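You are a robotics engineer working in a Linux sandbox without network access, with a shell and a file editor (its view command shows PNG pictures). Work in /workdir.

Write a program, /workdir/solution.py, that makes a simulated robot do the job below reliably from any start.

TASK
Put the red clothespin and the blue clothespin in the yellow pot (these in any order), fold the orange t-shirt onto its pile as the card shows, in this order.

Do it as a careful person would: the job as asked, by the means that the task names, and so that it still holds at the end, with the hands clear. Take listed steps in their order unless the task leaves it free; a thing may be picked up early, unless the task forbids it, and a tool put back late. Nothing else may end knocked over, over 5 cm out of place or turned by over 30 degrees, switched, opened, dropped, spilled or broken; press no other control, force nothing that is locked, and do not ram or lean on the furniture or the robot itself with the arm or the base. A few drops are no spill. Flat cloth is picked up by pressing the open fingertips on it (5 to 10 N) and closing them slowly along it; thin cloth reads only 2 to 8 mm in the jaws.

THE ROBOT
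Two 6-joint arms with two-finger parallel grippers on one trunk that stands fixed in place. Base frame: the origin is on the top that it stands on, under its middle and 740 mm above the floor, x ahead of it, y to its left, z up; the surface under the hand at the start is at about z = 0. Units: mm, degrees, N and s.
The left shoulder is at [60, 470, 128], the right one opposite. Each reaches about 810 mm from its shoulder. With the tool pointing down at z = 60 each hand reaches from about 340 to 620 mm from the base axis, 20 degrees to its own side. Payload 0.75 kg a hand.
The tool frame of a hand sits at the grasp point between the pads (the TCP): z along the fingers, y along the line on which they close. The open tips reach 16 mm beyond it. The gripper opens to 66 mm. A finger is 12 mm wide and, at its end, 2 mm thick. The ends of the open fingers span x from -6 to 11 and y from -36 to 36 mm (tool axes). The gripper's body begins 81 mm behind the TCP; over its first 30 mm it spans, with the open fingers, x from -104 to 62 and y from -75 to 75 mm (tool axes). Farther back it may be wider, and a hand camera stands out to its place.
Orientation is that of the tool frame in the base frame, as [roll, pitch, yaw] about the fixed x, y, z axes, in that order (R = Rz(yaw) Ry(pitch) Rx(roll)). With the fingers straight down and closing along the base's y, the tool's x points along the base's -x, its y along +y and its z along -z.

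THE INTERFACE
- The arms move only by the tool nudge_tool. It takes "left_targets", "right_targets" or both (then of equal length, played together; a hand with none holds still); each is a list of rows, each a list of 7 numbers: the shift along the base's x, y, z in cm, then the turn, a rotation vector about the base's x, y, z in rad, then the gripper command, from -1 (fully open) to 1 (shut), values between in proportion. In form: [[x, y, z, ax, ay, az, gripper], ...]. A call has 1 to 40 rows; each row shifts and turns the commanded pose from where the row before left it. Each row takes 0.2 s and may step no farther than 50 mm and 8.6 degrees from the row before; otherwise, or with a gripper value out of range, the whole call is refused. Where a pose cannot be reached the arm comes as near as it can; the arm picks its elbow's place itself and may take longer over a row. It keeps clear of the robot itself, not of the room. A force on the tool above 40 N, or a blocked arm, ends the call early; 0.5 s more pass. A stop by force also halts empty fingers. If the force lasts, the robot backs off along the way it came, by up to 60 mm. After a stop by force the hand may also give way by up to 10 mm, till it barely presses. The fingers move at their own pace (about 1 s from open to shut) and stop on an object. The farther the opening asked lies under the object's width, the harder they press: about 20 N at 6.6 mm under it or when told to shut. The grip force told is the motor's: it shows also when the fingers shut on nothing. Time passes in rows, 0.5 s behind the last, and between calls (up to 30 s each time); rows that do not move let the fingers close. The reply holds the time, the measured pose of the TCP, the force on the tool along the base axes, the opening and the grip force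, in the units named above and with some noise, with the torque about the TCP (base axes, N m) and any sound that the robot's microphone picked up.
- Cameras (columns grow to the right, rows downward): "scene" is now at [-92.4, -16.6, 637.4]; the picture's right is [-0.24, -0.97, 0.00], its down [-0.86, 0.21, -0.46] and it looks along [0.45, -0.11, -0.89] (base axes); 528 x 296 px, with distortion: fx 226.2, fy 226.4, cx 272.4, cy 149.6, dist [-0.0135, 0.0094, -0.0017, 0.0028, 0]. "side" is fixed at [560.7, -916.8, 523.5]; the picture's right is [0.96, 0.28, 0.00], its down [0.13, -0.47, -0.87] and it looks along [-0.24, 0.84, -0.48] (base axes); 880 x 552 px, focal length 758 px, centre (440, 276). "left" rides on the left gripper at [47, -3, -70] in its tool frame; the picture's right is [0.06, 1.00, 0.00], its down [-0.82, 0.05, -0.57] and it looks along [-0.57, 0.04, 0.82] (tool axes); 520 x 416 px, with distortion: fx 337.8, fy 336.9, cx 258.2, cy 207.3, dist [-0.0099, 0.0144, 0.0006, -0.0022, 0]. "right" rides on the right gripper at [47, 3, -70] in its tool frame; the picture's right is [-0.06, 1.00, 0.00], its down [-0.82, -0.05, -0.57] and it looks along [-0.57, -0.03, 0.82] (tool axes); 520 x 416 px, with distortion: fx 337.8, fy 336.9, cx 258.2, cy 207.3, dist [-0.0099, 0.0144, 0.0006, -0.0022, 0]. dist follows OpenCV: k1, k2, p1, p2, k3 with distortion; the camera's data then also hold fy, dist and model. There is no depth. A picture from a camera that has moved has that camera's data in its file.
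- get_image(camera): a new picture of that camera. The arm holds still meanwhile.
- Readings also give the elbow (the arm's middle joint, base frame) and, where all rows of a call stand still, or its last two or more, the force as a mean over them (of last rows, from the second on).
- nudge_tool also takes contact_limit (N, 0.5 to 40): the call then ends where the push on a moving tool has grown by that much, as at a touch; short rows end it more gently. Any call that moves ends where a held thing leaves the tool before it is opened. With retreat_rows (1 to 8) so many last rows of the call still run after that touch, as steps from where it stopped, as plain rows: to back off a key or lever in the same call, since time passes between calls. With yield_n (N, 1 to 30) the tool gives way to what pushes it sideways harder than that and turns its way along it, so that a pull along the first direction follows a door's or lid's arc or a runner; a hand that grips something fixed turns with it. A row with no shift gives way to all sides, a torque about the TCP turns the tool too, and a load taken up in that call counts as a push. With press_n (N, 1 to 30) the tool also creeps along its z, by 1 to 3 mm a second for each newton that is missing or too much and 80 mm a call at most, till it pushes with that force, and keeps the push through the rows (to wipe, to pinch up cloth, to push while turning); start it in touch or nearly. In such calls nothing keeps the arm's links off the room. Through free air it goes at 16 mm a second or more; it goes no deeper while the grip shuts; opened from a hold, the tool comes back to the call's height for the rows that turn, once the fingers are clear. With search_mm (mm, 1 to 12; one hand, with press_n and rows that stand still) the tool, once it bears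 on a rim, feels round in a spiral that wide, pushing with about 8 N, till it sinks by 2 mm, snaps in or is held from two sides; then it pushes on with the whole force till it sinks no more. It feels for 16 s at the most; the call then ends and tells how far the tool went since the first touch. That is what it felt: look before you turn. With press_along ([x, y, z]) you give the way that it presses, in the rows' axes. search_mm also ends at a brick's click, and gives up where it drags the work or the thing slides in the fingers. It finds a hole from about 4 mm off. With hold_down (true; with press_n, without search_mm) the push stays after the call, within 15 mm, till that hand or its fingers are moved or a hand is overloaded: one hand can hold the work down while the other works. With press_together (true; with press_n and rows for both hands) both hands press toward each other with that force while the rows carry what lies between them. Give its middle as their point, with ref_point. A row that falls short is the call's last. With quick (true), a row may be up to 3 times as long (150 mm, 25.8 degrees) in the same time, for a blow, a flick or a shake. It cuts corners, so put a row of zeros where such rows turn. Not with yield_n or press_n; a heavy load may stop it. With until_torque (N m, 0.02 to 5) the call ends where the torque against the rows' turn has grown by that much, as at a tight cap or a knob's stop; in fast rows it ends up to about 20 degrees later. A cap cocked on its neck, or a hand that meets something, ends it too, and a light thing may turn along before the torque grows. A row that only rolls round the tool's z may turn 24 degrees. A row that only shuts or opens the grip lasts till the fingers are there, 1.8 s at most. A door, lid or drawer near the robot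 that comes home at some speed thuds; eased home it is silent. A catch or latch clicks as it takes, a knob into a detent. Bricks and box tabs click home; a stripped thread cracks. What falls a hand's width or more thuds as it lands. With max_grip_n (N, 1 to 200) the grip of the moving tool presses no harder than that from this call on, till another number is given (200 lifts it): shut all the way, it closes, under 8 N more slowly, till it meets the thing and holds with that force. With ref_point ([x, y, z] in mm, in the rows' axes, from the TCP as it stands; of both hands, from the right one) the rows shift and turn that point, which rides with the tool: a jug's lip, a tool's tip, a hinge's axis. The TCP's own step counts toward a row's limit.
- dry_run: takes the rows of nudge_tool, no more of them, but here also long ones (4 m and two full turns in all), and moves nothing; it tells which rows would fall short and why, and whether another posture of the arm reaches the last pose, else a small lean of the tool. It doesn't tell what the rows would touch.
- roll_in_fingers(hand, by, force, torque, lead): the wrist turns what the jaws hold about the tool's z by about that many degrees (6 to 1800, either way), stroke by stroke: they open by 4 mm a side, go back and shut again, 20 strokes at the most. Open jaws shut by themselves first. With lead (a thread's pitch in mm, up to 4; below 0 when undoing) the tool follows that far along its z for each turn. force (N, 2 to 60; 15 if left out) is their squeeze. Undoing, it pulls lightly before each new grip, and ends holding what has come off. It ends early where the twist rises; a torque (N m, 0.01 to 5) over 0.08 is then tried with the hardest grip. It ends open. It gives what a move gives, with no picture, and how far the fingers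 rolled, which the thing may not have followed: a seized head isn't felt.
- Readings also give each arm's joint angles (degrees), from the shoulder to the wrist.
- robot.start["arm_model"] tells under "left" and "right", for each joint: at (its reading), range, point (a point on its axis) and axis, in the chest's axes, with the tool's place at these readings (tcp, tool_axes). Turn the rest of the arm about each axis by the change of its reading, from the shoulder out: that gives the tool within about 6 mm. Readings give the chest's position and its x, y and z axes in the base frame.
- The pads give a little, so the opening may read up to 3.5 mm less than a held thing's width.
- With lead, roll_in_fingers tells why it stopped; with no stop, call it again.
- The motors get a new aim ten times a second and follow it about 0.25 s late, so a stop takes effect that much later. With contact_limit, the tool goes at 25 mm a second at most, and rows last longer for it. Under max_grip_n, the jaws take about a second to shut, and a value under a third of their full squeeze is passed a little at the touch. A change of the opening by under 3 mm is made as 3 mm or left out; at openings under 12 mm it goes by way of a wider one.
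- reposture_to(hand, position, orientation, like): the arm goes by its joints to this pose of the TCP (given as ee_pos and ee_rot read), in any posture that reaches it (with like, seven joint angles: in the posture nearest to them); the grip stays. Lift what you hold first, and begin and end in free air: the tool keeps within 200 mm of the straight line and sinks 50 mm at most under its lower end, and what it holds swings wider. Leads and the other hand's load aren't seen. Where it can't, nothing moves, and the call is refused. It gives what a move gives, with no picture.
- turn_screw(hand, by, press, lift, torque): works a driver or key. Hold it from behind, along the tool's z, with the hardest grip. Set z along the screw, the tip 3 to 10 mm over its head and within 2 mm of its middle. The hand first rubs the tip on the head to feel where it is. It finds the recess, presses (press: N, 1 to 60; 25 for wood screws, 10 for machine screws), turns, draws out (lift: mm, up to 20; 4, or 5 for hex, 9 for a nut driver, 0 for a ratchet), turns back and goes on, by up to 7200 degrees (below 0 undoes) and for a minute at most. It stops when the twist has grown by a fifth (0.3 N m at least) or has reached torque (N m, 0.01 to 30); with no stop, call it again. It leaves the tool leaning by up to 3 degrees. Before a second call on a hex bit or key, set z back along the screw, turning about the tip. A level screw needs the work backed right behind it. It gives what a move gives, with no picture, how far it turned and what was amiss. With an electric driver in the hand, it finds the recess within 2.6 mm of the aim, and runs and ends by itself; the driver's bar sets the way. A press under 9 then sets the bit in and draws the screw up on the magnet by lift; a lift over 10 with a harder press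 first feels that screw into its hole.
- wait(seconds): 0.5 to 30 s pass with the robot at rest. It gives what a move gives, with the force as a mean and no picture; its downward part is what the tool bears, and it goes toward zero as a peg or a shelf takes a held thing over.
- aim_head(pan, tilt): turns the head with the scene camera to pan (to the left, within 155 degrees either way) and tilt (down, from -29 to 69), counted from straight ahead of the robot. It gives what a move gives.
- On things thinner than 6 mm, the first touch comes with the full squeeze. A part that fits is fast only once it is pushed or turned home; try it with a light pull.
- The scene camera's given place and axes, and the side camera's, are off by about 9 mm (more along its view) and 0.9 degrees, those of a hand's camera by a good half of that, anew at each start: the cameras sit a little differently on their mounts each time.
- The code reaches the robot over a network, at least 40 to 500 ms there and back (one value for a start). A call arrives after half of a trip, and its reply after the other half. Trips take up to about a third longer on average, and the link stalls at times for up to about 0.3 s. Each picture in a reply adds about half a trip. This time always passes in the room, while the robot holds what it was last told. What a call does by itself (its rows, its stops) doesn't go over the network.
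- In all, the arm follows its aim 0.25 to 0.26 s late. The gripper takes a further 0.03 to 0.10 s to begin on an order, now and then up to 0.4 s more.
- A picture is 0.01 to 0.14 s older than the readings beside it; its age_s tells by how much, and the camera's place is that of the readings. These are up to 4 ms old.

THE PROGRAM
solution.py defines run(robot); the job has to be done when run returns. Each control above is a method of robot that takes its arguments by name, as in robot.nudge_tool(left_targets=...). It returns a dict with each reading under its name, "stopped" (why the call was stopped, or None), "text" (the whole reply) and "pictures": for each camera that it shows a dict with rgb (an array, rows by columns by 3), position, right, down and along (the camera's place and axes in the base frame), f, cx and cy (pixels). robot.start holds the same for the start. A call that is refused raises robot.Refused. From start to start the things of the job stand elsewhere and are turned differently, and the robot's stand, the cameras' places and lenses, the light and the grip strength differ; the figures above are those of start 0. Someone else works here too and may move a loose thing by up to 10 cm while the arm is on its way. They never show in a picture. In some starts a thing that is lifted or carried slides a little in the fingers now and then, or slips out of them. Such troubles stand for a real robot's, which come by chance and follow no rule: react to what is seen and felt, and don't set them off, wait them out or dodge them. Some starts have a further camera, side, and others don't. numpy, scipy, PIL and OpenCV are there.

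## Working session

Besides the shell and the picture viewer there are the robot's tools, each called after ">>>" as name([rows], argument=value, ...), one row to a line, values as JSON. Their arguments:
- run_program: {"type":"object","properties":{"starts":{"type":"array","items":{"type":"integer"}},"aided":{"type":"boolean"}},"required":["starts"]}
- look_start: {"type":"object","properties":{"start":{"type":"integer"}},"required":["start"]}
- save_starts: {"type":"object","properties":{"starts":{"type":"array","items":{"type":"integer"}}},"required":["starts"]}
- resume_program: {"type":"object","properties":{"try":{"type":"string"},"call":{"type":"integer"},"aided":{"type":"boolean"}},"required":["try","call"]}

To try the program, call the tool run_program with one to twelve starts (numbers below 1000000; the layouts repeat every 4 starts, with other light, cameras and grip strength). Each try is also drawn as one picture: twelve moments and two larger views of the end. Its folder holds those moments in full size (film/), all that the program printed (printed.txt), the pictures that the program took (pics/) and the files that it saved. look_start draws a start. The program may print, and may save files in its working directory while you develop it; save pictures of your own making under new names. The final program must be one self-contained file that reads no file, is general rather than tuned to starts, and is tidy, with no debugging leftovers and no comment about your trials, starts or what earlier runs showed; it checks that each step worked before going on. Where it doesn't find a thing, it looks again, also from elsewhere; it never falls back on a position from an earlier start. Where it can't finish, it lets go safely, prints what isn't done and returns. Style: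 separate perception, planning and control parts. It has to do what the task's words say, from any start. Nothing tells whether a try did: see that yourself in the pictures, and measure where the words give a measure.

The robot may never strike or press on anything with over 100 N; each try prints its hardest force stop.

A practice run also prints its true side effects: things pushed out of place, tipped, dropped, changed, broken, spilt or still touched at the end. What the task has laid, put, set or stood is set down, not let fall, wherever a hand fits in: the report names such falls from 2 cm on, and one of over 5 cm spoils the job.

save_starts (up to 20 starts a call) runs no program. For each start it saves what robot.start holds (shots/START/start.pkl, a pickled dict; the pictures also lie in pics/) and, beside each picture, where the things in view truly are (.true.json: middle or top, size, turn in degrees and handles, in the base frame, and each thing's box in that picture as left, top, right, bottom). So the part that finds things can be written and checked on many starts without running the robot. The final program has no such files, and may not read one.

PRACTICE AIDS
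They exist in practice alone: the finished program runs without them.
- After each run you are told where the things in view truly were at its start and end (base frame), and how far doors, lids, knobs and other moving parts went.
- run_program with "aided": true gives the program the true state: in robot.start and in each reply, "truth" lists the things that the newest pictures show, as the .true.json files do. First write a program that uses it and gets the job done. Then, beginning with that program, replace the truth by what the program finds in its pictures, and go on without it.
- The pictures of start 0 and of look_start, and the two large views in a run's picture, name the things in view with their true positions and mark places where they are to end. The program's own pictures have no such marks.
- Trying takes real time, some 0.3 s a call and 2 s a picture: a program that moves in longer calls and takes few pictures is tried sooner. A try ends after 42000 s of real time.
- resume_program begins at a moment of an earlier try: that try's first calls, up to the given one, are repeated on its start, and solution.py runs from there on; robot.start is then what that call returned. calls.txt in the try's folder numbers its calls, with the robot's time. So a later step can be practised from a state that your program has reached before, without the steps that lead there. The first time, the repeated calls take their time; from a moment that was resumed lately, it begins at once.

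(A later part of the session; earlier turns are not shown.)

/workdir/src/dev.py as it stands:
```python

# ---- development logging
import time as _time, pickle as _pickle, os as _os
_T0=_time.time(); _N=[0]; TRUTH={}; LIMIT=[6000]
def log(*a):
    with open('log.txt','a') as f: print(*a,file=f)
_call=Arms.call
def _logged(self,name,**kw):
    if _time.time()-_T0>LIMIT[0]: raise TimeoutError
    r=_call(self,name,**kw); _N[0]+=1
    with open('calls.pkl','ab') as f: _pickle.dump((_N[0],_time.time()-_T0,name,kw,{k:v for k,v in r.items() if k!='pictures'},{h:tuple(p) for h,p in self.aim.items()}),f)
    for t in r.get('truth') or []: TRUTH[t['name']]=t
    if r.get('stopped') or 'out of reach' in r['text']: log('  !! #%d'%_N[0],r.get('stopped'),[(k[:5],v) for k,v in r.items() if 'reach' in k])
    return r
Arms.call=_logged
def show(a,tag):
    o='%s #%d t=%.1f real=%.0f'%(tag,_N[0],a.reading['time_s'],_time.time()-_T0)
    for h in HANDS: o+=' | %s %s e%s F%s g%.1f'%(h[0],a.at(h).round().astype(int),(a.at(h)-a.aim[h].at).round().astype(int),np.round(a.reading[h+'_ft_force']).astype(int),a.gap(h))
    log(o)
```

```bash
cd /workdir && cat p/3planning.py
```

```text
# ================================================================ planning: the arms' reach

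HANDS = ('left', 'right')
SIDE = {'left': 1., 'right': -1.}
OTHER = {'left': 'right', 'right': 'left'}
SHOULDER = {hand: np.array([60., 470. * SIDE[hand], 128.]) for hand in HANDS}
UPPER_ARM, FOREARM, HAND = 306., 300., 216.
TIP = 16.           # the fingertips lie this far beyond the TCP
OPENING = 66.
EMPTY, FIRM = .1, 1.3       # what shut fingers read with nothing in them, and at least with a good hold on cloth
ROLL_RANGE = 166.
UPRIGHT = np.zeros(2)

Pose = namedtuple('Pose', 'at turn gap', defaults=(None,) * 3)      # at: the point between the fingertips
# deeper: how the grasp is shifted after a miss; firm: what the shut fingers read with all the layers wanted
Grasp = namedtuple('Grasp', 'at yaw gap deeper lean height firm', defaults=(np.zeros(2), UPRIGHT, 18., FIRM))


def leaned(turn, lean):
    """Swings the fingertips toward a level vector, by as many degrees as it is long."""
    return spun(point(-turned(lean), 0) * math.pi / 180) @ turn


def orient(yaw, lean=UPRIGHT):
    """Fingers down, closing across the heading yaw; then leaned."""
    return leaned(spun(UP * math.radians(yaw)) @ np.diag([-1., 1., -1.]), lean)


def yaw_of(turn):
    return heading(turn[:, 1]) - 90


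def outward(hand, at):
    return unit(at[:2] - SHOULDER[hand][:2])


def joints(hand, at, turn):
    """Elbow-up joint angles: base, shoulder, elbow, forearm roll, wrist pitch, tool roll."""
    wrist = at - HAND * turn[:, 2] - SHOULDER[hand]
    span = norm(wrist)
    if not 150 < span < UPPER_ARM + FOREARM - 4:
        return None
    line = math.atan2(math.hypot(*wrist[:2]), wrist[2])
    upper = line - math.acos((UPPER_ARM ** 2 + span ** 2 - FOREARM ** 2) / (2 * UPPER_ARM * span))
    fore = line + math.acos((FOREARM ** 2 + span ** 2 - UPPER_ARM ** 2) / (2 * FOREARM * span))
    base = heading(wrist)
    ahead = compass(base)
    forearm = np.array([point(ahead * math.cos(fore), -math.sin(fore)), point(turned(ahead), 0),
                        point(ahead * math.sin(fore), math.cos(fore))])
    tool = forearm @ turn
    shoulder = math.degrees(upper) - 11.3
    return np.array([base, shoulder, math.degrees(fore) - shoulder, heading((tool[0, 2], -tool[1, 2])),
                     math.degrees(math.acos(min(1., max(-1., tool[2, 2])))), heading((-tool[2, 0], -tool[2, 1]))])


def slack(hand, at, turn):
    """Degrees left before a joint's end, a straight elbow or a straight wrist."""
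    angles = joints(hand, at, turn)
    if angles is None:
        return -90.
    _, shoulder, elbow, roll, pitch, _ = angles
    return min(70 - shoulder, shoulder + 100, elbow - 34, 170 - elbow, 160 - abs(roll), pitch - 14, 125 - pitch)


def tool_roll(hand, pose):
    angles = joints(hand, pose.at, pose.turn)
    return 0. if angles is None else angles[5]


def unwound(hand, before, pose):
    """The pose, rolled back as far as it would wind the wrist past its end."""
    start = tool_roll(hand, before)
    roll = start + wrap(tool_roll(hand, pose) - start)
    excess = roll - np.clip(roll, -ROLL_RANGE, ROLL_RANGE)
    return pose._replace(turn=pose.turn @ spun(UP * math.radians(excess)))


def reaching(hand, at, turn, way=None):
    """The turn, leaned along a way no farther than the arm needs to get there."""
    way = outward(hand, at) if way is None else way
    best, most = turn, slack(hand, at, turn)
    for degrees in [*range(2, 110, 2), *range(-2, -40, -2)]:
        if most > 5:
            break
        tried = leaned(turn, way * degrees)
        left = slack(hand, at, tried)
        if left > most + .5:
            best, most = tried, left
    return best


def stance(hand, xy, z, yaw, lean=UPRIGHT, gap=None):
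    """A pose within reach; what lean the reach asks for keeps both fingertips level, if it can."""
    at = point(xy, z)
    share = compass(yaw) @ outward(hand, at)
    turn = reaching(hand, at, orient(yaw, lean), compass(yaw) * np.sign(share) if abs(share) > .7 else None)
    return Pose(at, turn if slack(hand, at, turn) > 5 else reaching(hand, at, orient(yaw, lean)), gap)


def parked(hand):
    """Out of the head camera's sight of the top's middle, pot and pile."""
    return Pose(np.array([200., 400. * SIDE[hand], 285.]), orient(-40 * SIDE[hand]), OPENING)


def yaw_for(hand, at, closing):
    """The yaw at which the jaws close along a direction, with the wrist least rolled."""
    ahead = heading(outward(hand, at))
    return ahead + wrap(heading(closing) + 90 - ahead, 180)


def grasp_along(hand, at, closing, gap, deeper, **more):
    return Grasp(at, yaw_for(hand, at, closing), gap, deeper, **more)


def can_pinch(hand, at, edge, reach=690.):
    return 175 < norm(at - SHOULDER[hand][:2]) < reach and at[0] < edge - 12 and norm(at) > 95


# ================================================================ planning: spreading the shirt

HEM_HAND, COLLAR_HAND = 'left', 'right'
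DIAGONAL = 460.     # between the grasps on a hem corner and on the opposite sleeve
HEAP_AREA = 46000.
SURE_FIT = 480.

# How the shirt is held by two hands: their distance, how far it hangs down from them, the y of the
# hem hand, and for each hand the x at which it lets go and how much higher it goes than the other.
Drape = namedtuple('Drape', 'span depth hem_y ends lifts')


def free_lane(pot, pile):
    """The y range that pot and pile leave free."""
    ys = np.concatenate([box.corners()[:, 1] for box in (pot, pile) if box])
    return ys[ys < 0].max(initial=-330.), ys[ys > 0].min(initial=360.) - 10


def heap_grasp(mask, edge, pile):
    """A hand and a place well inside the cloth, as near to the top's middle as may be."""
    depth = cv2.distanceTransform(mask.astype(np.uint8), cv2.DIST_L2, 5) * CELL
    merit = np.minimum(depth, 60) - .15 * np.linalg.norm(GRID - (280, -40), axis=-1)
    merit[~mask | (GRID[..., 0] > edge - 25) | (np.linalg.norm(GRID, axis=-1) < 100)] = -1e3
    at = GRID[np.unravel_index(merit.argmax(), merit.shape)]
    hand = COLLAR_HAND if can_pinch(COLLAR_HAND, at, edge, 620) else HEM_HAND
    return hand, Grasp(at, heading(outward(hand, at)), OPENING, height=40. + PILE_HEIGHT * (pile.beyond(at) < 30))


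def tip_grasp(hand, tip, inward):
    """One finger beyond the tip and one on the cloth, or one on either side where that keeps them level."""
    far = norm(tip - SHOULDER[hand][:2]) > 575
    if far and abs(inward @ outward(hand, tip)) > .7:
        return grasp_along(hand, tip + inward * 22, turned(inward), 50., 12 * inward)
    return grasp_along(hand, tip + inward * 12, inward, 50., 12 * inward)


def stray_grasp(mask, edge):
    """For cloth of unknown shape: a hand and the tip that lies farthest ahead, most often a hem corner."""
    for hand in HANDS:
        tip, inward = tip_of(mask, lambda points: points[:, 0] - [1e3 * (not can_pinch(hand, at, edge)) for at in points])
        if can_pinch(hand, tip, edge):
            return hand, tip_grasp(hand, tip, inward)
    raise Trouble('the t-shirt lies out of reach')


def hang_pose(hand, z=540.):
    xy = np.array([370., -65. * SIDE[hand]])
    return stance(hand, xy, z, heading(outward(hand, xy)))


def trail_way(hand, length, lane, to_the_end):
    """Lays the hanging shirt down so that its lowest tip ends alone, where the other hand reaches it."""
    top = np.clip(length + 15, 220, 540)
    xy = np.array([165., np.clip(190. * SIDE[hand], lane[0] + 80, lane[1] - 80)])
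    heights = [max(top - 250, 60)] + [45] * to_the_end
    return [hang_pose(hand, top)] + [stance(hand, xy, z, heading(outward(hand, xy))) for z in heights]


def sleeve_grasp(fit, side):
    """On a sleeve's upper edge, a little beyond the shoulder seam; None unless that lies flat and free."""
    uv = 182 * side, 350
    at, overlap = fit.place(*uv), fit.overlap(*uv)
    worse, better = sorted(fit.seen(part, side) for part in ('sleeve', 'cuff'))
    if fit.score + 100 * worse < SURE_FIT + 20 or better < .6 or overlap > -5 or fit.crease.depth(at) < 70:
        return None
    out = fit.way(*uv, (.55 * side, .84))
    if overlap > -40:
        return grasp_along(COLLAR_HAND, at + 6 * out, out, 34., -3 * out)
    far = norm(at - SHOULDER[COLLAR_HAND][:2]) > 575
    return grasp_along(COLLAR_HAND, at, out if far else fit.way(*uv, (.94 * side, .34)), 44., -6 * out)


def hem_grasp(mask, fit, side, gap=44.):
    """On a hem corner that lies flat and free, or is drawn out to a tip at the crease; else None."""
    uv = 156 * side, 0
    corner = fit.place(*uv)
    flat = fit.crease.depth(corner) > 70
    out, within = (fit.way(*uv, (.7 * side, -.7)), 45) if flat else (unit(corner - fit.place(0, 200)), 100)
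    tip, inward = tip_of(mask, lambda points: points @ out - 1e3 * (np.linalg.norm(points - corner, axis=1) > within))
    if fit.score < SURE_FIT or norm(tip - corner) > within or flat and fit.overlap(143 * side, 16) > -15:
        return None
    if flat and norm(tip - SHOULDER[HEM_HAND][:2]) < 600:
        return grasp_along(HEM_HAND, tip + fit.way(*uv, (-gap / 4 * side, 14)), fit.way(*uv, (1, 0)), gap, -5 * out)
    return tip_grasp(HEM_HAND, tip, inward)


def side_grasps(mask, fit, edge, gap=44.):
    """A hem corner and the sleeve of the same side, if the hands that are to hold them reach them."""
    for side in (1, -1):
        grasps = {HEM_HAND: hem_grasp(mask, fit, side, gap), COLLAR_HAND: sleeve_grasp(fit, side)}
        if all(grasp and can_pinch(hand, grasp.at, edge) for hand, grasp in grasps.items()):
            line = grasps[COLLAR_HAND].at - grasps[HEM_HAND].at
            if 280 < norm(line) < 400 and abs(wrap(heading(line) + 90)) < 75:
                return grasps
    return None


def corner_grasp(mask, fit, edge):
    """A sleeve for the collar hand or a hem corner for the hem hand; the shirt then hangs by a diagonal."""
    sides = sorted((1, -1), key=lambda side: -fit.place(156 * side, 0)[0])
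    options = [(COLLAR_HAND, sleeve_grasp(fit, side)) for side in sides]
    options += [(HEM_HAND, hem_grasp(mask, fit, side)) for side in sides]
    return next(((hand, grasp) for hand, grasp in options if grasp and can_pinch(hand, grasp.at, edge)), None)


def diagonal_drape(lane, reached=DIAGONAL):
    """Where the soft arms fell short of the span they hold less than a diagonal, and so they ease off."""
    span = max(DIAGONAL - 5 * max(DIAGONAL - 16 - reached, 0), 345.)
    hem_y = min(max(DIAGONAL / 2, lane[0] + 35 + DIAGONAL), lane[1] - 20) - (DIAGONAL - span) / 2
    return Drape(span, 320., hem_y, dict.fromkeys(HANDS, 135.), dict.fromkeys(HANDS, 0.))


def side_drape(grasps, lane):
    span = np.clip(norm(grasps[HEM_HAND].at - grasps[COLLAR_HAND].at) + 10, 342, 356)
    hem_y = min(max(200., lane[0] + 12 + SHIRT_LENGTH), lane[1] - 15) - 14
    return Drape(span, 405., hem_y, {HEM_HAND: 98., COLLAR_HAND: 68.}, {HEM_HAND: 0., COLLAR_HAND: 50.})


def drape_y(hand, drape):
    return drape.hem_y - drape.span * (hand != HEM_HAND)


def raising_ways(held, drape, edge):
    """Lifts the shirt by both hands and hangs it beyond the top's edge."""
    line = (held[HEM_HAND].at - held[COLLAR_HAND].at)[:2]
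    swing = wrap(90 - heading(line))
    middle = ((held[HEM_HAND].at + held[COLLAR_HAND].at)[:2] / 2 + (edge - 110, drape.hem_y - drape.span / 2)) / 2
    ways = {}
    for hand, (at, turn, _) in held.items():
        yaw = yaw_of(turn)
        between = middle + compass(heading(line) + .7 * swing) * SIDE[hand] * min(norm(line), drape.span) / 2
        hanging = stance(hand, (edge + 45, drape_y(hand, drape)), drape.depth + drape.lifts[hand] / 2, yaw + swing)
        ways[hand] = [stance(hand, at, max(at[2], 60), yaw), stance(hand, between, .55 * drape.depth, yaw + .7 * swing),
                      stance(hand, hanging.at - (105, 5 * SIDE[hand], 0), hanging.at[2], yaw + swing), hanging]
    return ways


def laying_ways(held, drape, edge):
    """Draws the hanging shirt back over the top's edge, which smooths it."""
    ways = {}
    for hand, pose in held.items():
        y, lift, low = drape_y(hand, drape), drape.lifts[hand], .53 * drape.depth
        ways[hand] = [stance(hand, (x, y - inward * SIDE[hand]), z, yaw_of(pose.turn)) for x, inward, z in (
            (edge + 50, 0, low + lift), (edge - 60 - .6 * lift, 0, .46 * low + .9 * lift),
            (edge - 200 - .8 * lift, 0, 44 + .4 * lift), (drape.ends[hand], 4, 16))]
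    return ways


def lies_flat(fit, held):
    """Spread out, with the hem on the hem hand's side and both hands on the near edge."""
    hem, sleeve = (fit.frame.local(held[hand].at[:2]) for hand in (HEM_HAND, COLLAR_HAND))
    parts = fit.seen('hem', 1, (156, 0)), fit.seen('side', 1), fit.seen('sleeve', 1), fit.seen('shoulder', 1)
    return (abs(wrap(heading(fit.frame.up) + 90)) < 12 and min(parts) > .75 and abs(fit.frame.scale - 1.02) < .055
            and -165 < hem[0] < -105 and -10 < hem[1] < 50 and -205 < sleeve[0] < -120 and 315 < sleeve[1] < 385)


# ================================================================ planning: folding

NEAR, FAR = -1, 1       # the shirt's sides, by the sign of u
CHEST_HALF = 88.        # half the folded shirt's width
HEM_HALF = 58.          # the hem ends beneath and spreads on the way, so it is made narrower
SPARE = {NEAR: 11., FAR: 3.}        # by how much a fold comes to lie within the line aimed at
HEM_FROM, HEM_TO = 22., 330.        # the v at which the hem is taken and laid down
FLAP_GAP = 32.          # a small opening gathers little of a flap
STRIP_ROWS = np.arange(50., 331., 20.)

# leans: each hand's own; backward: added on the way; steep: how soon the hands rise to their full arch
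Fold = namedtuple('Fold', 'ends height leans backward steep')


def fold_line(side, v):
    return side * np.interp(v, (20, 350), (HEM_HALF, CHEST_HALF))


def strip_misses(mask, frame):
    """By how much, along u, each edge misses its fold line, in each row."""
    edges = np.array([edges_at(mask, frame, v=v) for v in STRIP_ROWS]).T
    return {side: edge - fold_line(side, STRIP_ROWS) for side, edge in zip((NEAR, FAR), edges)}


def side_fold(frame, held, side):
    """Takes the held edge to its mirror image across that side's fold line."""
    hem, chest = (frame.place(fold_line(side, v) + SPARE[side] * side, v) for v in (20, 350))
    line = Line(hem, turned(unit(chest - hem)))
    ends = {hand: line.mirrored(pose.at[:2]) for hand, pose in held.items()}
    return Fold(ends, 17., dict.fromkeys(HANDS, UPRIGHT), 30., 6.)


def hem_fold(mask, frame):
    """Each hand takes one folded edge by the hem, with all its layers; returns the grasps and the fold."""
    edges = dict(zip((NEAR, FAR), edges_at(mask, frame, v=HEM_FROM + 3)))
    shift = np.mean([fold_line(side, 0) - edge for side, edge in edges.items()])
    grasps, ends = {}, {}
    for hand, side in ((HEM_HAND, FAR), (COLLAR_HAND, NEAR)):
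        inward = -side * frame.across
        grasps[hand] = grasp_along(hand, frame.place(edges[side] - 12 * side, HEM_FROM), inward, 50., 4 * inward,
                                   lean=17 * inward, height=24., firm=2.3)
        ends[hand] = frame.place(edges[side] + shift - 9 * side, HEM_TO)
    return grasps, Fold(ends, 34., {hand: grasp.lean for hand, grasp in grasps.items()}, 0., 2.5)


def fold_ways(held, fold):
    """An arch from each hand to its end, the hand leaning back from what it lays down."""
    ways = {}
    for hand, (at, turn, _) in held.items():
        travel = fold.ends[hand] - at[:2]
        ways[hand] = []
        for part in np.arange(1, 7) / 6:
            arch = .39 * norm(travel) * math.sin(math.pi * part) * min(fold.steep * part, 1)
            ways[hand].append(stance(hand, at[:2] + travel * (1 - math.cos(math.pi * part)) / 2,
                                     12 + (fold.height - 12) * part + arch,
                                     yaw_of(turn), fold.leans[hand] - unit(travel) * fold.backward * part))
    return ways


def packet_lengths(mask, frame):
    """From the collar to the folded end, on either side."""
    return [frame.scale * (SHIRT_LENGTH - edges_at(mask, frame, u=side * CARRY_HALF)[0]) for side in (NEAR, FAR)]


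def packet_faults(mask, frame, pile):
    """By how much a shirt with its hem folded up is skewed, too long or short, and too wide."""
    lengths = packet_lengths(mask, frame)
    u, v = frame.local(GRID[mask]).T
    return abs(lengths[0] - lengths[1]), abs(np.mean(lengths) - pile.length), np.abs(u).max() - CHEST_HALF


# ================================================================ planning: onto the pile

DOCK_X, DOCK_HEADING = 288., -13.       # where both hands reach the pile
CARRY_HALF = 62.    # half the distance between the hands on the folded end
CARRY_LEAN = 20.
CARRY_DEPTH = 11.   # how far within the folded end they hold it
END_LEAD = 4.       # how far the folded end is ahead of the fingertips that draw it


def packet_grasps(mask, frame):
    """The folded end, to either side of the collar's axis, with one finger of each hand scooping under it."""
    grasps = {}
    for hand in HANDS:
        u = SIDE[hand] * CARRY_HALF / frame.scale
        grasps[hand] = Grasp(frame.place(u, edges_at(mask, frame, u=u)[0] + CARRY_DEPTH), heading(frame.across), 54.,
                             8 * frame.up, frame.way(-SIDE[hand] * (CARRY_LEAN - 2), 20), 34., 4.4)
    return grasps


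def dock_for(grasps, pile):
    """The pile's place beside the folded shirt, with room for the hands between them."""
    y = max(grasp.at[1] for grasp in grasps.values()) + 82 + pile.width / 2
    return pile._replace(middle=np.array([DOCK_X, max(y, 130.)]), axis=compass(DOCK_HEADING))


def carry_pair(middle, z, yaw, lean=UPRIGHT):
    """Both hands side by side, leaned apart so that their bodies clear each other."""
    return {hand: stance(hand, middle + SIDE[hand] * CARRY_HALF * compass(yaw), z, yaw,
                         lean - SIDE[hand] * CARRY_LEAN * compass(yaw)) for hand in HANDS}


def pair_over(pile, along, above, lean):
    return carry_pair(pile.middle + along * pile.axis, PILE_HEIGHT + above, heading(turned(pile.axis)), -lean * pile.axis)


def packet_ways(grasps, frame, pile):
    """Lifts the folded end, turns the chest to the robot and leans the shirt against the pile's near edge."""
    start = np.mean([grasp.at for grasp in grasps.values()], 0)
    top = norm(frame.place(0, SHIRT_LENGTH) - start) + 38
    yaw, last_yaw = heading(frame.across), heading(turned(pile.axis))
    lifted, before = start + 60 * frame.up, pile.middle - 172 * pile.axis
    pairs = [carry_pair(start + 25 * frame.up, 90, yaw), carry_pair(lifted, 190, yaw), carry_pair(lifted, top, yaw)]
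    pairs += [carry_pair(lifted + (before - lifted) * part, top, yaw + (last_yaw - yaw) * part)
              for part in (.25, .5, .75, 1)]
    pairs += [pair_over(pile, -148, top - 40, 0), pair_over(pile, -86, 140, 10)]
    return {hand: [pair[hand] for pair in pairs] for hand in HANDS}


def drawing_pairs(pile, length):
    """The stops at which a folded shirt of some length is drawn farther onto the pile, till it lies on its middle."""
    last = .6 * length - 19
    return [pair_over(pile, *stop) for stop in ((14, 76, 25), (last - 30, 28, 38), (last, 22, 40), (last, 22, 40))]


def drawing_miss(mask, pile, hand, goal, at):
    """How far a hand's part of the folded end is from where it should be, along the pile and in height."""
    end = edges_at(mask, Frame(pile.middle, pile.axis), u=SIDE[hand] * (CARRY_HALF - 14))[1]
    short = (goal[:2] - pile.middle) @ pile.axis + END_LEAD - end
    return np.clip(point(short * pile.axis, goal[2] - at[2]), -25, 25)


def lay_faults(mask, pile):
    """By how much a shirt on the pile differs from it in size, misses its edges, and sticks out of its own box."""
    rim = rim_of(mask)[0]
    local = Frame(pile.middle, pile.axis).local(rim)
    full = np.array([pile.width + 14, pile.length + 18])        # with its rounded sides and its collar's points
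    misses = np.array([local.max(0), -local.min(0)]) - full / 2
    return np.abs(misses.sum(0)).max(), np.abs(misses).max(), box_of(mask).beyond(rim).max()


def pile_track(pile, goal):
    """The places on the arc that takes the pile nearest to a goal; pushed on a long side, it goes square to that."""
    travel = goal.middle[1] - pile.middle[1]

    def place(turn, part):
        chord = turned(compass(heading(pile.axis) + turn * part / 2))
        return pile._replace(middle=pile.middle + chord * travel * part / chord[1],
                             axis=compass(heading(pile.axis) + turn * part))

    def miss(turn):
        end = place(turn, 1)
        return math.hypot(norm(end.middle - goal.middle), 3 * wrap(heading(end.axis) - heading(goal.axis)))

    best = min(np.linspace(-1, 1, 31) * math.degrees(abs(travel) / 400), key=miss)
    return [place(best, part) for part in np.linspace(0, 1, 2 + int(abs(travel) / 35))]


def pile_push(pile, goal):
    """A hand, its touches on the pile's side, each with the way into it, and where they leave the pile."""
    track = pile_track(pile, goal)
    sign = math.copysign(1, goal.middle[1] - pile.middle[1])
    touches = [(place.middle - sign * turned(place.axis) * (place.width / 2 + 4), sign * turned(place.axis))
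               for place in track]
    if sign < 0 or touches[0][0][1] > 130:
        return 'left', touches, track[-1]
    count = sum(at[1] < 178 for at, _ in touches)
    return 'right', touches[:count], track[count - 1]
```

```bash
cd /workdir && cat p/1geometry.py p/dev.py exp/push.py; cat tmp/q6.py
```

```text
"""Puts the two clothespins in the pot, then folds the orange t-shirt onto its pile.

The shirt is unfolded by hanging it from its tips, laid out face down between pot and pile, and
folded as on the card. Only one hand reaches the pile, so the pile is slid to where both hands can
lay the folded shirt on it, and slid back afterwards. Units: mm, degrees and N, in the base frame.
"""
import math
from collections import namedtuple

import cv2
import numpy as np
from scipy.optimize import least_squares
from scipy.spatial import cKDTree
from scipy.spatial.transform import Rotation


class Trouble(Exception):
    """A step that did not work."""


# ================================================================ geometry

UP = np.array([0., 0., 1.])
AHEAD, LEFT = np.eye(2)


def norm(vector):
    return float(np.linalg.norm(vector))


def unit(vector):
    return np.asarray(vector, float) / max(norm(vector), 1e-9)


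def heading(vector):
    return math.degrees(math.atan2(vector[1], vector[0]))


def compass(degrees):
    return np.array([math.cos(math.radians(degrees)), math.sin(math.radians(degrees))])


def turned(vector):
    """A level direction, turned a quarter to the left."""
    return np.array([-vector[1], vector[0]])


def wrap(degrees, period=360.):
    return (degrees + period / 2) % period - period / 2


def point(xy, z):
    return np.array([xy[0], xy[1], z], float)


def spun(vector):
    """The matrix of a rotation vector."""
    return cv2.Rodrigues(np.asarray(vector, float))[0]


def twist_between(first, second):
    return Rotation.from_matrix(second @ first.T).as_rotvec()


class Frame(namedtuple('Frame', 'origin up scale', defaults=(1.,))):
    """A shirt's own axes on the top: v runs along up from the hem's middle, u to the left of it."""

    @property
    def across(self):
        return turned(self.up)

    def way(self, *uv):
        return np.reshape(uv, (-1, 2)).squeeze() @ np.array([self.across, self.up])

    def place(self, *uv):
        return self.origin + self.scale * self.way(*uv)

    def local(self, points):
        return (points - self.origin) @ np.array([self.across, self.up]).T / self.scale


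class Line(namedtuple('Line', 'at normal')):
    def depth(self, points):
        return (points - self.at) @ self.normal

    def mirrored(self, points):
        return points - 2 * np.multiply.outer(self.depth(points), self.normal)

    def mirrored_ways(self, ways):
        return self.mirrored(self.at + ways) - self.at


class Box(namedtuple('Box', 'middle axis length width')):
    def corners(self):
        return np.array([self.middle + along * self.axis * self.length / 2 + across * turned(self.axis) * self.width / 2
                         for along, across in ((1, 1), (1, -1), (-1, -1), (-1, 1))])

    def beyond(self, points):
        """How far points lie outside the box; below zero inside it."""
        local = np.abs((points - self.middle) @ np.array([self.axis, turned(self.axis)]).T)
        return (local - [self.length / 2, self.width / 2]).max(-1)

    def facing(self, way):
        """The same box, described by the axis nearest to a direction."""
        if abs(self.axis @ way) < abs(turned(self.axis) @ way):
            return Box(self.middle, turned(self.axis), self.width, self.length).facing(way)
        return self._replace(axis=self.axis * math.copysign(1, self.axis @ way))




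# ---- development logging
import time as _time, pickle as _pickle, functools as _ft
_T0=_time.time(); _N=[0]; TRUTH={}; LIMIT=[5400]; LOCAL=[False]; _A=[None]
class Stop(Exception): pass
def fmt(x):
    if isinstance(x,np.ndarray): return 'mask%d'%area(x) if x.dtype==bool else str(np.round(x).astype(int).tolist()).replace(' ','')
    if isinstance(x,Fit): return 'fit %d o%s up%d s%.3f'%(x.score,fmt(x.frame.origin),heading(x.frame.up),x.frame.scale)
    if isinstance(x,Box): return 'box(%s %d %dx%d)'%(fmt(x.middle),heading(x.axis),x.length,x.width)
    if isinstance(x,Grasp): return 'G(%s y%d g%d)'%(fmt(x.at),x.yaw,x.gap)
    if isinstance(x,dict): return '{'+' '.join('%s:%s'%(k[0],fmt(v)) for k,v in x.items())+'}'
    if isinstance(x,(tuple,list)): return '('+' '.join(map(fmt,x))+')'
    if isinstance(x,(float,np.floating)): return '%.0f'%x
    return str(x)[:40]
def log(*a):
    with open('log.txt','a') as f: print('#%d t%.0f r%d'%(_N[0],_A[0].reading['time_s'],(_time.time()-_T0)/60),*[x if isinstance(x,str) else fmt(x) for x in a],file=f)
_call=Arms.call
def _logged(self,name,**kw):
    _A[0]=self; LOCAL[0]='setbox' in vars(type(self.robot))
    if _time.time()-_T0>LIMIT[0]: raise Stop
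    r=_call(self,name,**kw); _N[0]+=1
    with open('calls.pkl','ab') as f: _pickle.dump((_N[0],_time.time()-_T0,name,kw,{k:v for k,v in r.items() if k!='pictures'},{h:tuple(p) for h,p in self.aim.items()}),f)
    for t in r.get('truth') or []: TRUTH[t['name']]=t
    if r.get('stopped') or 'out of reach' in r['text']: log('  !!',str(r.get('stopped')),str([(k[:5],v) for k,v in r.items() if 'reach' in k]),hands())
    return r
Arms.call=_logged
def hands():
    a=_A[0]; return ' | '.join('%s %s e%s L%d g%.1f'%(h[0],fmt(a.at(h)),fmt(a.at(h)-a.aim[h].at+1e-9),math.degrees(math.acos(min(1,-a.turn(h)[2,2]))),a.gap(h)) for h in HANDS if norm(a.at(h)-parked(h).at)>40)
def snap(*cams):
    a=_A[0]
    if LOCAL[0]: return
    for c in cams:
        if c!='side' or 'side' in a.robot.start['pictures']: a.picture(c)
def truth():
    t=TRUTH.get('orange t-shirt')
    return '' if not t else 'T%s open %.2f top %d'%(fmt(np.array(t['own_corners']+[t['neck']])[:,:2]),t['lies_open'],t['top_z'])
def watch(owner,name,after=None,before=None):
    old=getattr(owner,name) if owner else globals()[name]
    def new(*a,**k):
        if before: before(*a,**k)
        r=old(*a,**k)
        if after: after(r,*a,**k)
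        return r
    setattr(owner,name,new) if owner else globals().__setitem__(name,new)
watch(None,'fit_shirt',lambda r,m:log(r,m,truth()))
watch(Scene,'wrinkles',lambda r,*a:log('wrinkles %.1f'%r))
watch(None,'diagonal_drape',lambda r,l,*a:a and log('span',a,r.span,truth()))
watch(Landmarks,'track',lambda r,l,m,f,*a:log('track',r.origin,'%.1f'%heading(r.up),'neck',r.place(0,416),truth()))
watch(Scene,'way_into_pot',lambda r,s,c,h,p,q:log('way',r,s.pot(),h,[np.array(TRUTH[n]['centre']) for n in ('pot',c+' clothespin') if n in TRUTH]))
watch(Arms,'carry',lambda r,a,w,**k:snap('side') if len(w)>1 else 0)
watch(None,'lies_flat',lambda r,f,m:log('flat',r,[f.frame.local(p.at[:2]) for p in m.values()],'%.1f %.1f %.1f %.1f'%(f.seen('hem',1,(156,0)),f.seen('side',1),f.seen('sleeve',1),f.seen('shoulder',1))))
watch(Scene,'shows_print',lambda r,*a:log('print',r))
watch(None,'fit_camera',lambda r,p,t,q:log('camera',r[0],len(t),'res %.1f'%np.abs(View(p,*r).pixels(t)-q).mean()))
watch(Scene,'hanging_length',lambda r,*a:log('hang',r,hands(),truth()))
watch(Arms,'try_pinch',lambda r,a,g,n:(log('pinched',r,hands()),snap(*g)),lambda a,g,n:log('pinch',g))
watch(Arms,'push',lambda r,a,*p:log('push',p[0],p[1][0][0],heading(p[1][0][1]),p[1][-1][0],heading(p[1][-1][1])))
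watch(Arms,'let_go',None,lambda a,h,*r:log('let go',hands()))
watch(Job,'fold',lambda r,*a:snap('side'))
watch(Job,'track_pile',lambda r,j:log('pile',j.pile,[np.array(TRUTH[n]['centre'][:2]+[TRUTH[n]['yaw']-90]) for n in TRUTH if 'folded' in n]))
watch(None,'strip_misses',lambda r,m,f:log('strip',np.array(list(r.values()))[:,[0,4,7,10,14]],f.origin,heading(f.up),truth()))
watch(None,'packet_faults',lambda r,m,f,p:log('packet',r,[edges_at(m,f,u=u)[0] for u in (-62,0,62)],truth()))
watch(Job,'pick_pin',lambda r,j,h,c,p,z:log('pin',c,p,r,hands()))
watch(Scene,'in_pot',lambda r,s,c:log('in pot',c,r,[np.array(TRUTH[n]['centre']) for n in ('pot',c+' clothespin') if n in TRUTH]))
watch(Job,'recover',None,lambda j:(log('RECOVER',hands()),j.lays or LIMIT.__setitem__(0,min(LIMIT[0],7200))))
REDO=False
def _stop(j):
    if j.lays and not REDO: raise Stop
watch(Job,'fold_up',None,_stop)
watch(None,'lay_faults',lambda r,m,p:(log('on pile',r,box_of(m).facing(p.axis),p,truth()),snap('side')))
watch(None,'drawing_miss',lambda r,m,p,h,g,a:log('draw',h,r,'goal',g,'at',a))
watch(Job,'slide_pile',lambda r,j,g:snap('side'))
def extend(t): LIMIT[0]=max(LIMIT[0],t)
watch(Job,'lay_by_side',None,lambda *a:extend(6600))
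watch(Job,'fold',None,lambda *a:extend(8400))
watch(Job,'lay_on_pile',None,lambda *a:extend(9000))
def print(*a,_p=print,**k):
    if 'file' in k: return _p(*a,**k)
    log('>>',*a)
_put=Job.put_pin
Job.put_pin=lambda j,*a: None if LOCAL[0] else _put(j,*a)
_run=run
def run(robot):
    try: _run(robot)
    except Stop: log('TIME')

class Ghost(Arms):
    def __init__(s): s.axes=np.eye(3); s.aim={h:parked(h) for h in HANDS}; s.trail=[]; s.reading=_A[0].reading
    def at(s,h): return s.aim[h].at
    def turn(s,h): return s.aim[h].turn
    def gap(s,h): return 6. if s.aim[h].gap==0 else s.aim[h].gap
    def picture(s,c): return None
    def play(s,poses,options):
        for p in poses:
            if 'press_n' in options: p={h:q._replace(at=point(q.at[:2],8)) for h,q in p.items()}
            s.aim={**s.aim,**p}; s.trail.append(s.aim)
def dry(arms,name,g):
    T=[g.trail[int(i)] for i in np.linspace(0,len(g.trail)-1,min(40,len(g.trail)))]; tg={}
    for h in HANDS:
        tr=[arms.aim[h]]+[p[h] for p in T]
        tg[h+'_targets']=[[*((n.at-o.at-TIP*(n.turn-o.turn)[:,2])/10).tolist(),*twist_between(o.turn,n.turn).tolist(),float(np.clip(1-2*n.gap/OPENING,-1,1))] for o,n in zip(tr,tr[1:])]
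    try: t=arms.robot.dry_run(**tg)['text']
    except Exception as e: t=str(e)
    log('DRY',name,t.replace('\n',' | ')[:900])
    import re
    for k in sorted(set(map(int,re.findall(r'row (\d+)',t))))[:4]: log('   row',k,[T[k-1][h].at for h in HANDS])
def rehearse(job):
    for x,y,a in ((254,197,-88),(275,215,-86),(240,200,-93)):
        fr=Frame(np.array([x,y],float),compass(a),1.024); g=Ghost()
        body=drawn(fr.place(np.array([(-62,0),(60,0),(92,420),(-92,420)])))
        gr,f=hem_fold(body,fr); g.pinch(gr); g.move(fold_ways(g.held(),f),speed=140); g.let_go(HANDS,16.,point(18*fr.up,14)); dry(job.arms,'hem %d'%x,g)
        body=drawn(fr.place(np.array([(-85,225),(85,225),(89,420),(-89,420)]))); g=Ghost(); gr=packet_grasps(body,fr)
        home=job.find('p',Scene.pile)[1]; dock=pile_track(home,dock_for(gr,home))[-1]
        g.pinch(gr); g.move(packet_ways(gr,fr,dock),speed=150); [g.move({h:[q._replace(at=q.at+point(22*dock.axis,8))] for h,q in p.items()}) for p in drawing_pairs(dock,212)]; g.let_go(HANDS,22.,point(30*dock.axis,8)); dry(job.arms,'lay %d '%x+fmt(dock),g)
    p=home
    for goal in (dock,home,home):
        g=Ghost(); h,t,p=pile_push(p,goal); g.push(h,t); dry(job.arms,'push '+fmt(p),g)
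def snap(*a): pass
def run(robot):
    job=Job(robot); A=job.arms; job.get_ready(); job.insist(job.calibrate,2)
    job.pile=job.pile_home=job.find('p',Scene.pile)[1]; sc,mask=job.shirt(4)
    h,g=heap_grasp(mask,job.edge,job.pile); A.grab(h,g); A.move({h:[Pose(A.aim[h].at+120*UP),stance(h,(380,-170),200,heading(outward(h,np.array([380,-170])))),Pose(np.array([380.,-170,90]))]}); A.let_go([h],60.)
    job.pile_away=True
    job.insist(lambda:job.slide_pile(job.pile._replace(middle=np.array([DOCK_X,135.]),axis=compass(DOCK_HEADING))),2)
    job.insist(job.put_pile_back,2)
from dv import *
run=sys.argv[1]
for st in sys.argv[2:]:
    d=f'runs/{run}_start{st}'; C=calls(d); L=open(d+'/log.txt').read().split('\n')
    ns=[int(l.split()[0][1:]) for l in L if ' pile box' in l]
    print('==',st)
    for a,b in list(zip(ns,ns[1:]))[:int(os.environ.get('N',1))]:
      for c in C:
        if a<c[0]<b and c[2]=='nudge_tool':
            r=c[4]; kw=c[3]; h='right' if 'right_targets' in kw else 'left'
            R=Rotation.from_euler('xyz',r[h+'_ee_rot'],degrees=True).as_matrix(); at=np.array(r[h+'_ee_pos'])+16*R[:,2]
            print(c[0],h[0],len(kw[h+'_targets']),'P' if 'press_n' in kw else ' ',at.round(1),'F',r[h+'_ft_force'],'lean %d'%math.degrees(math.acos(-R[2,2])))
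```

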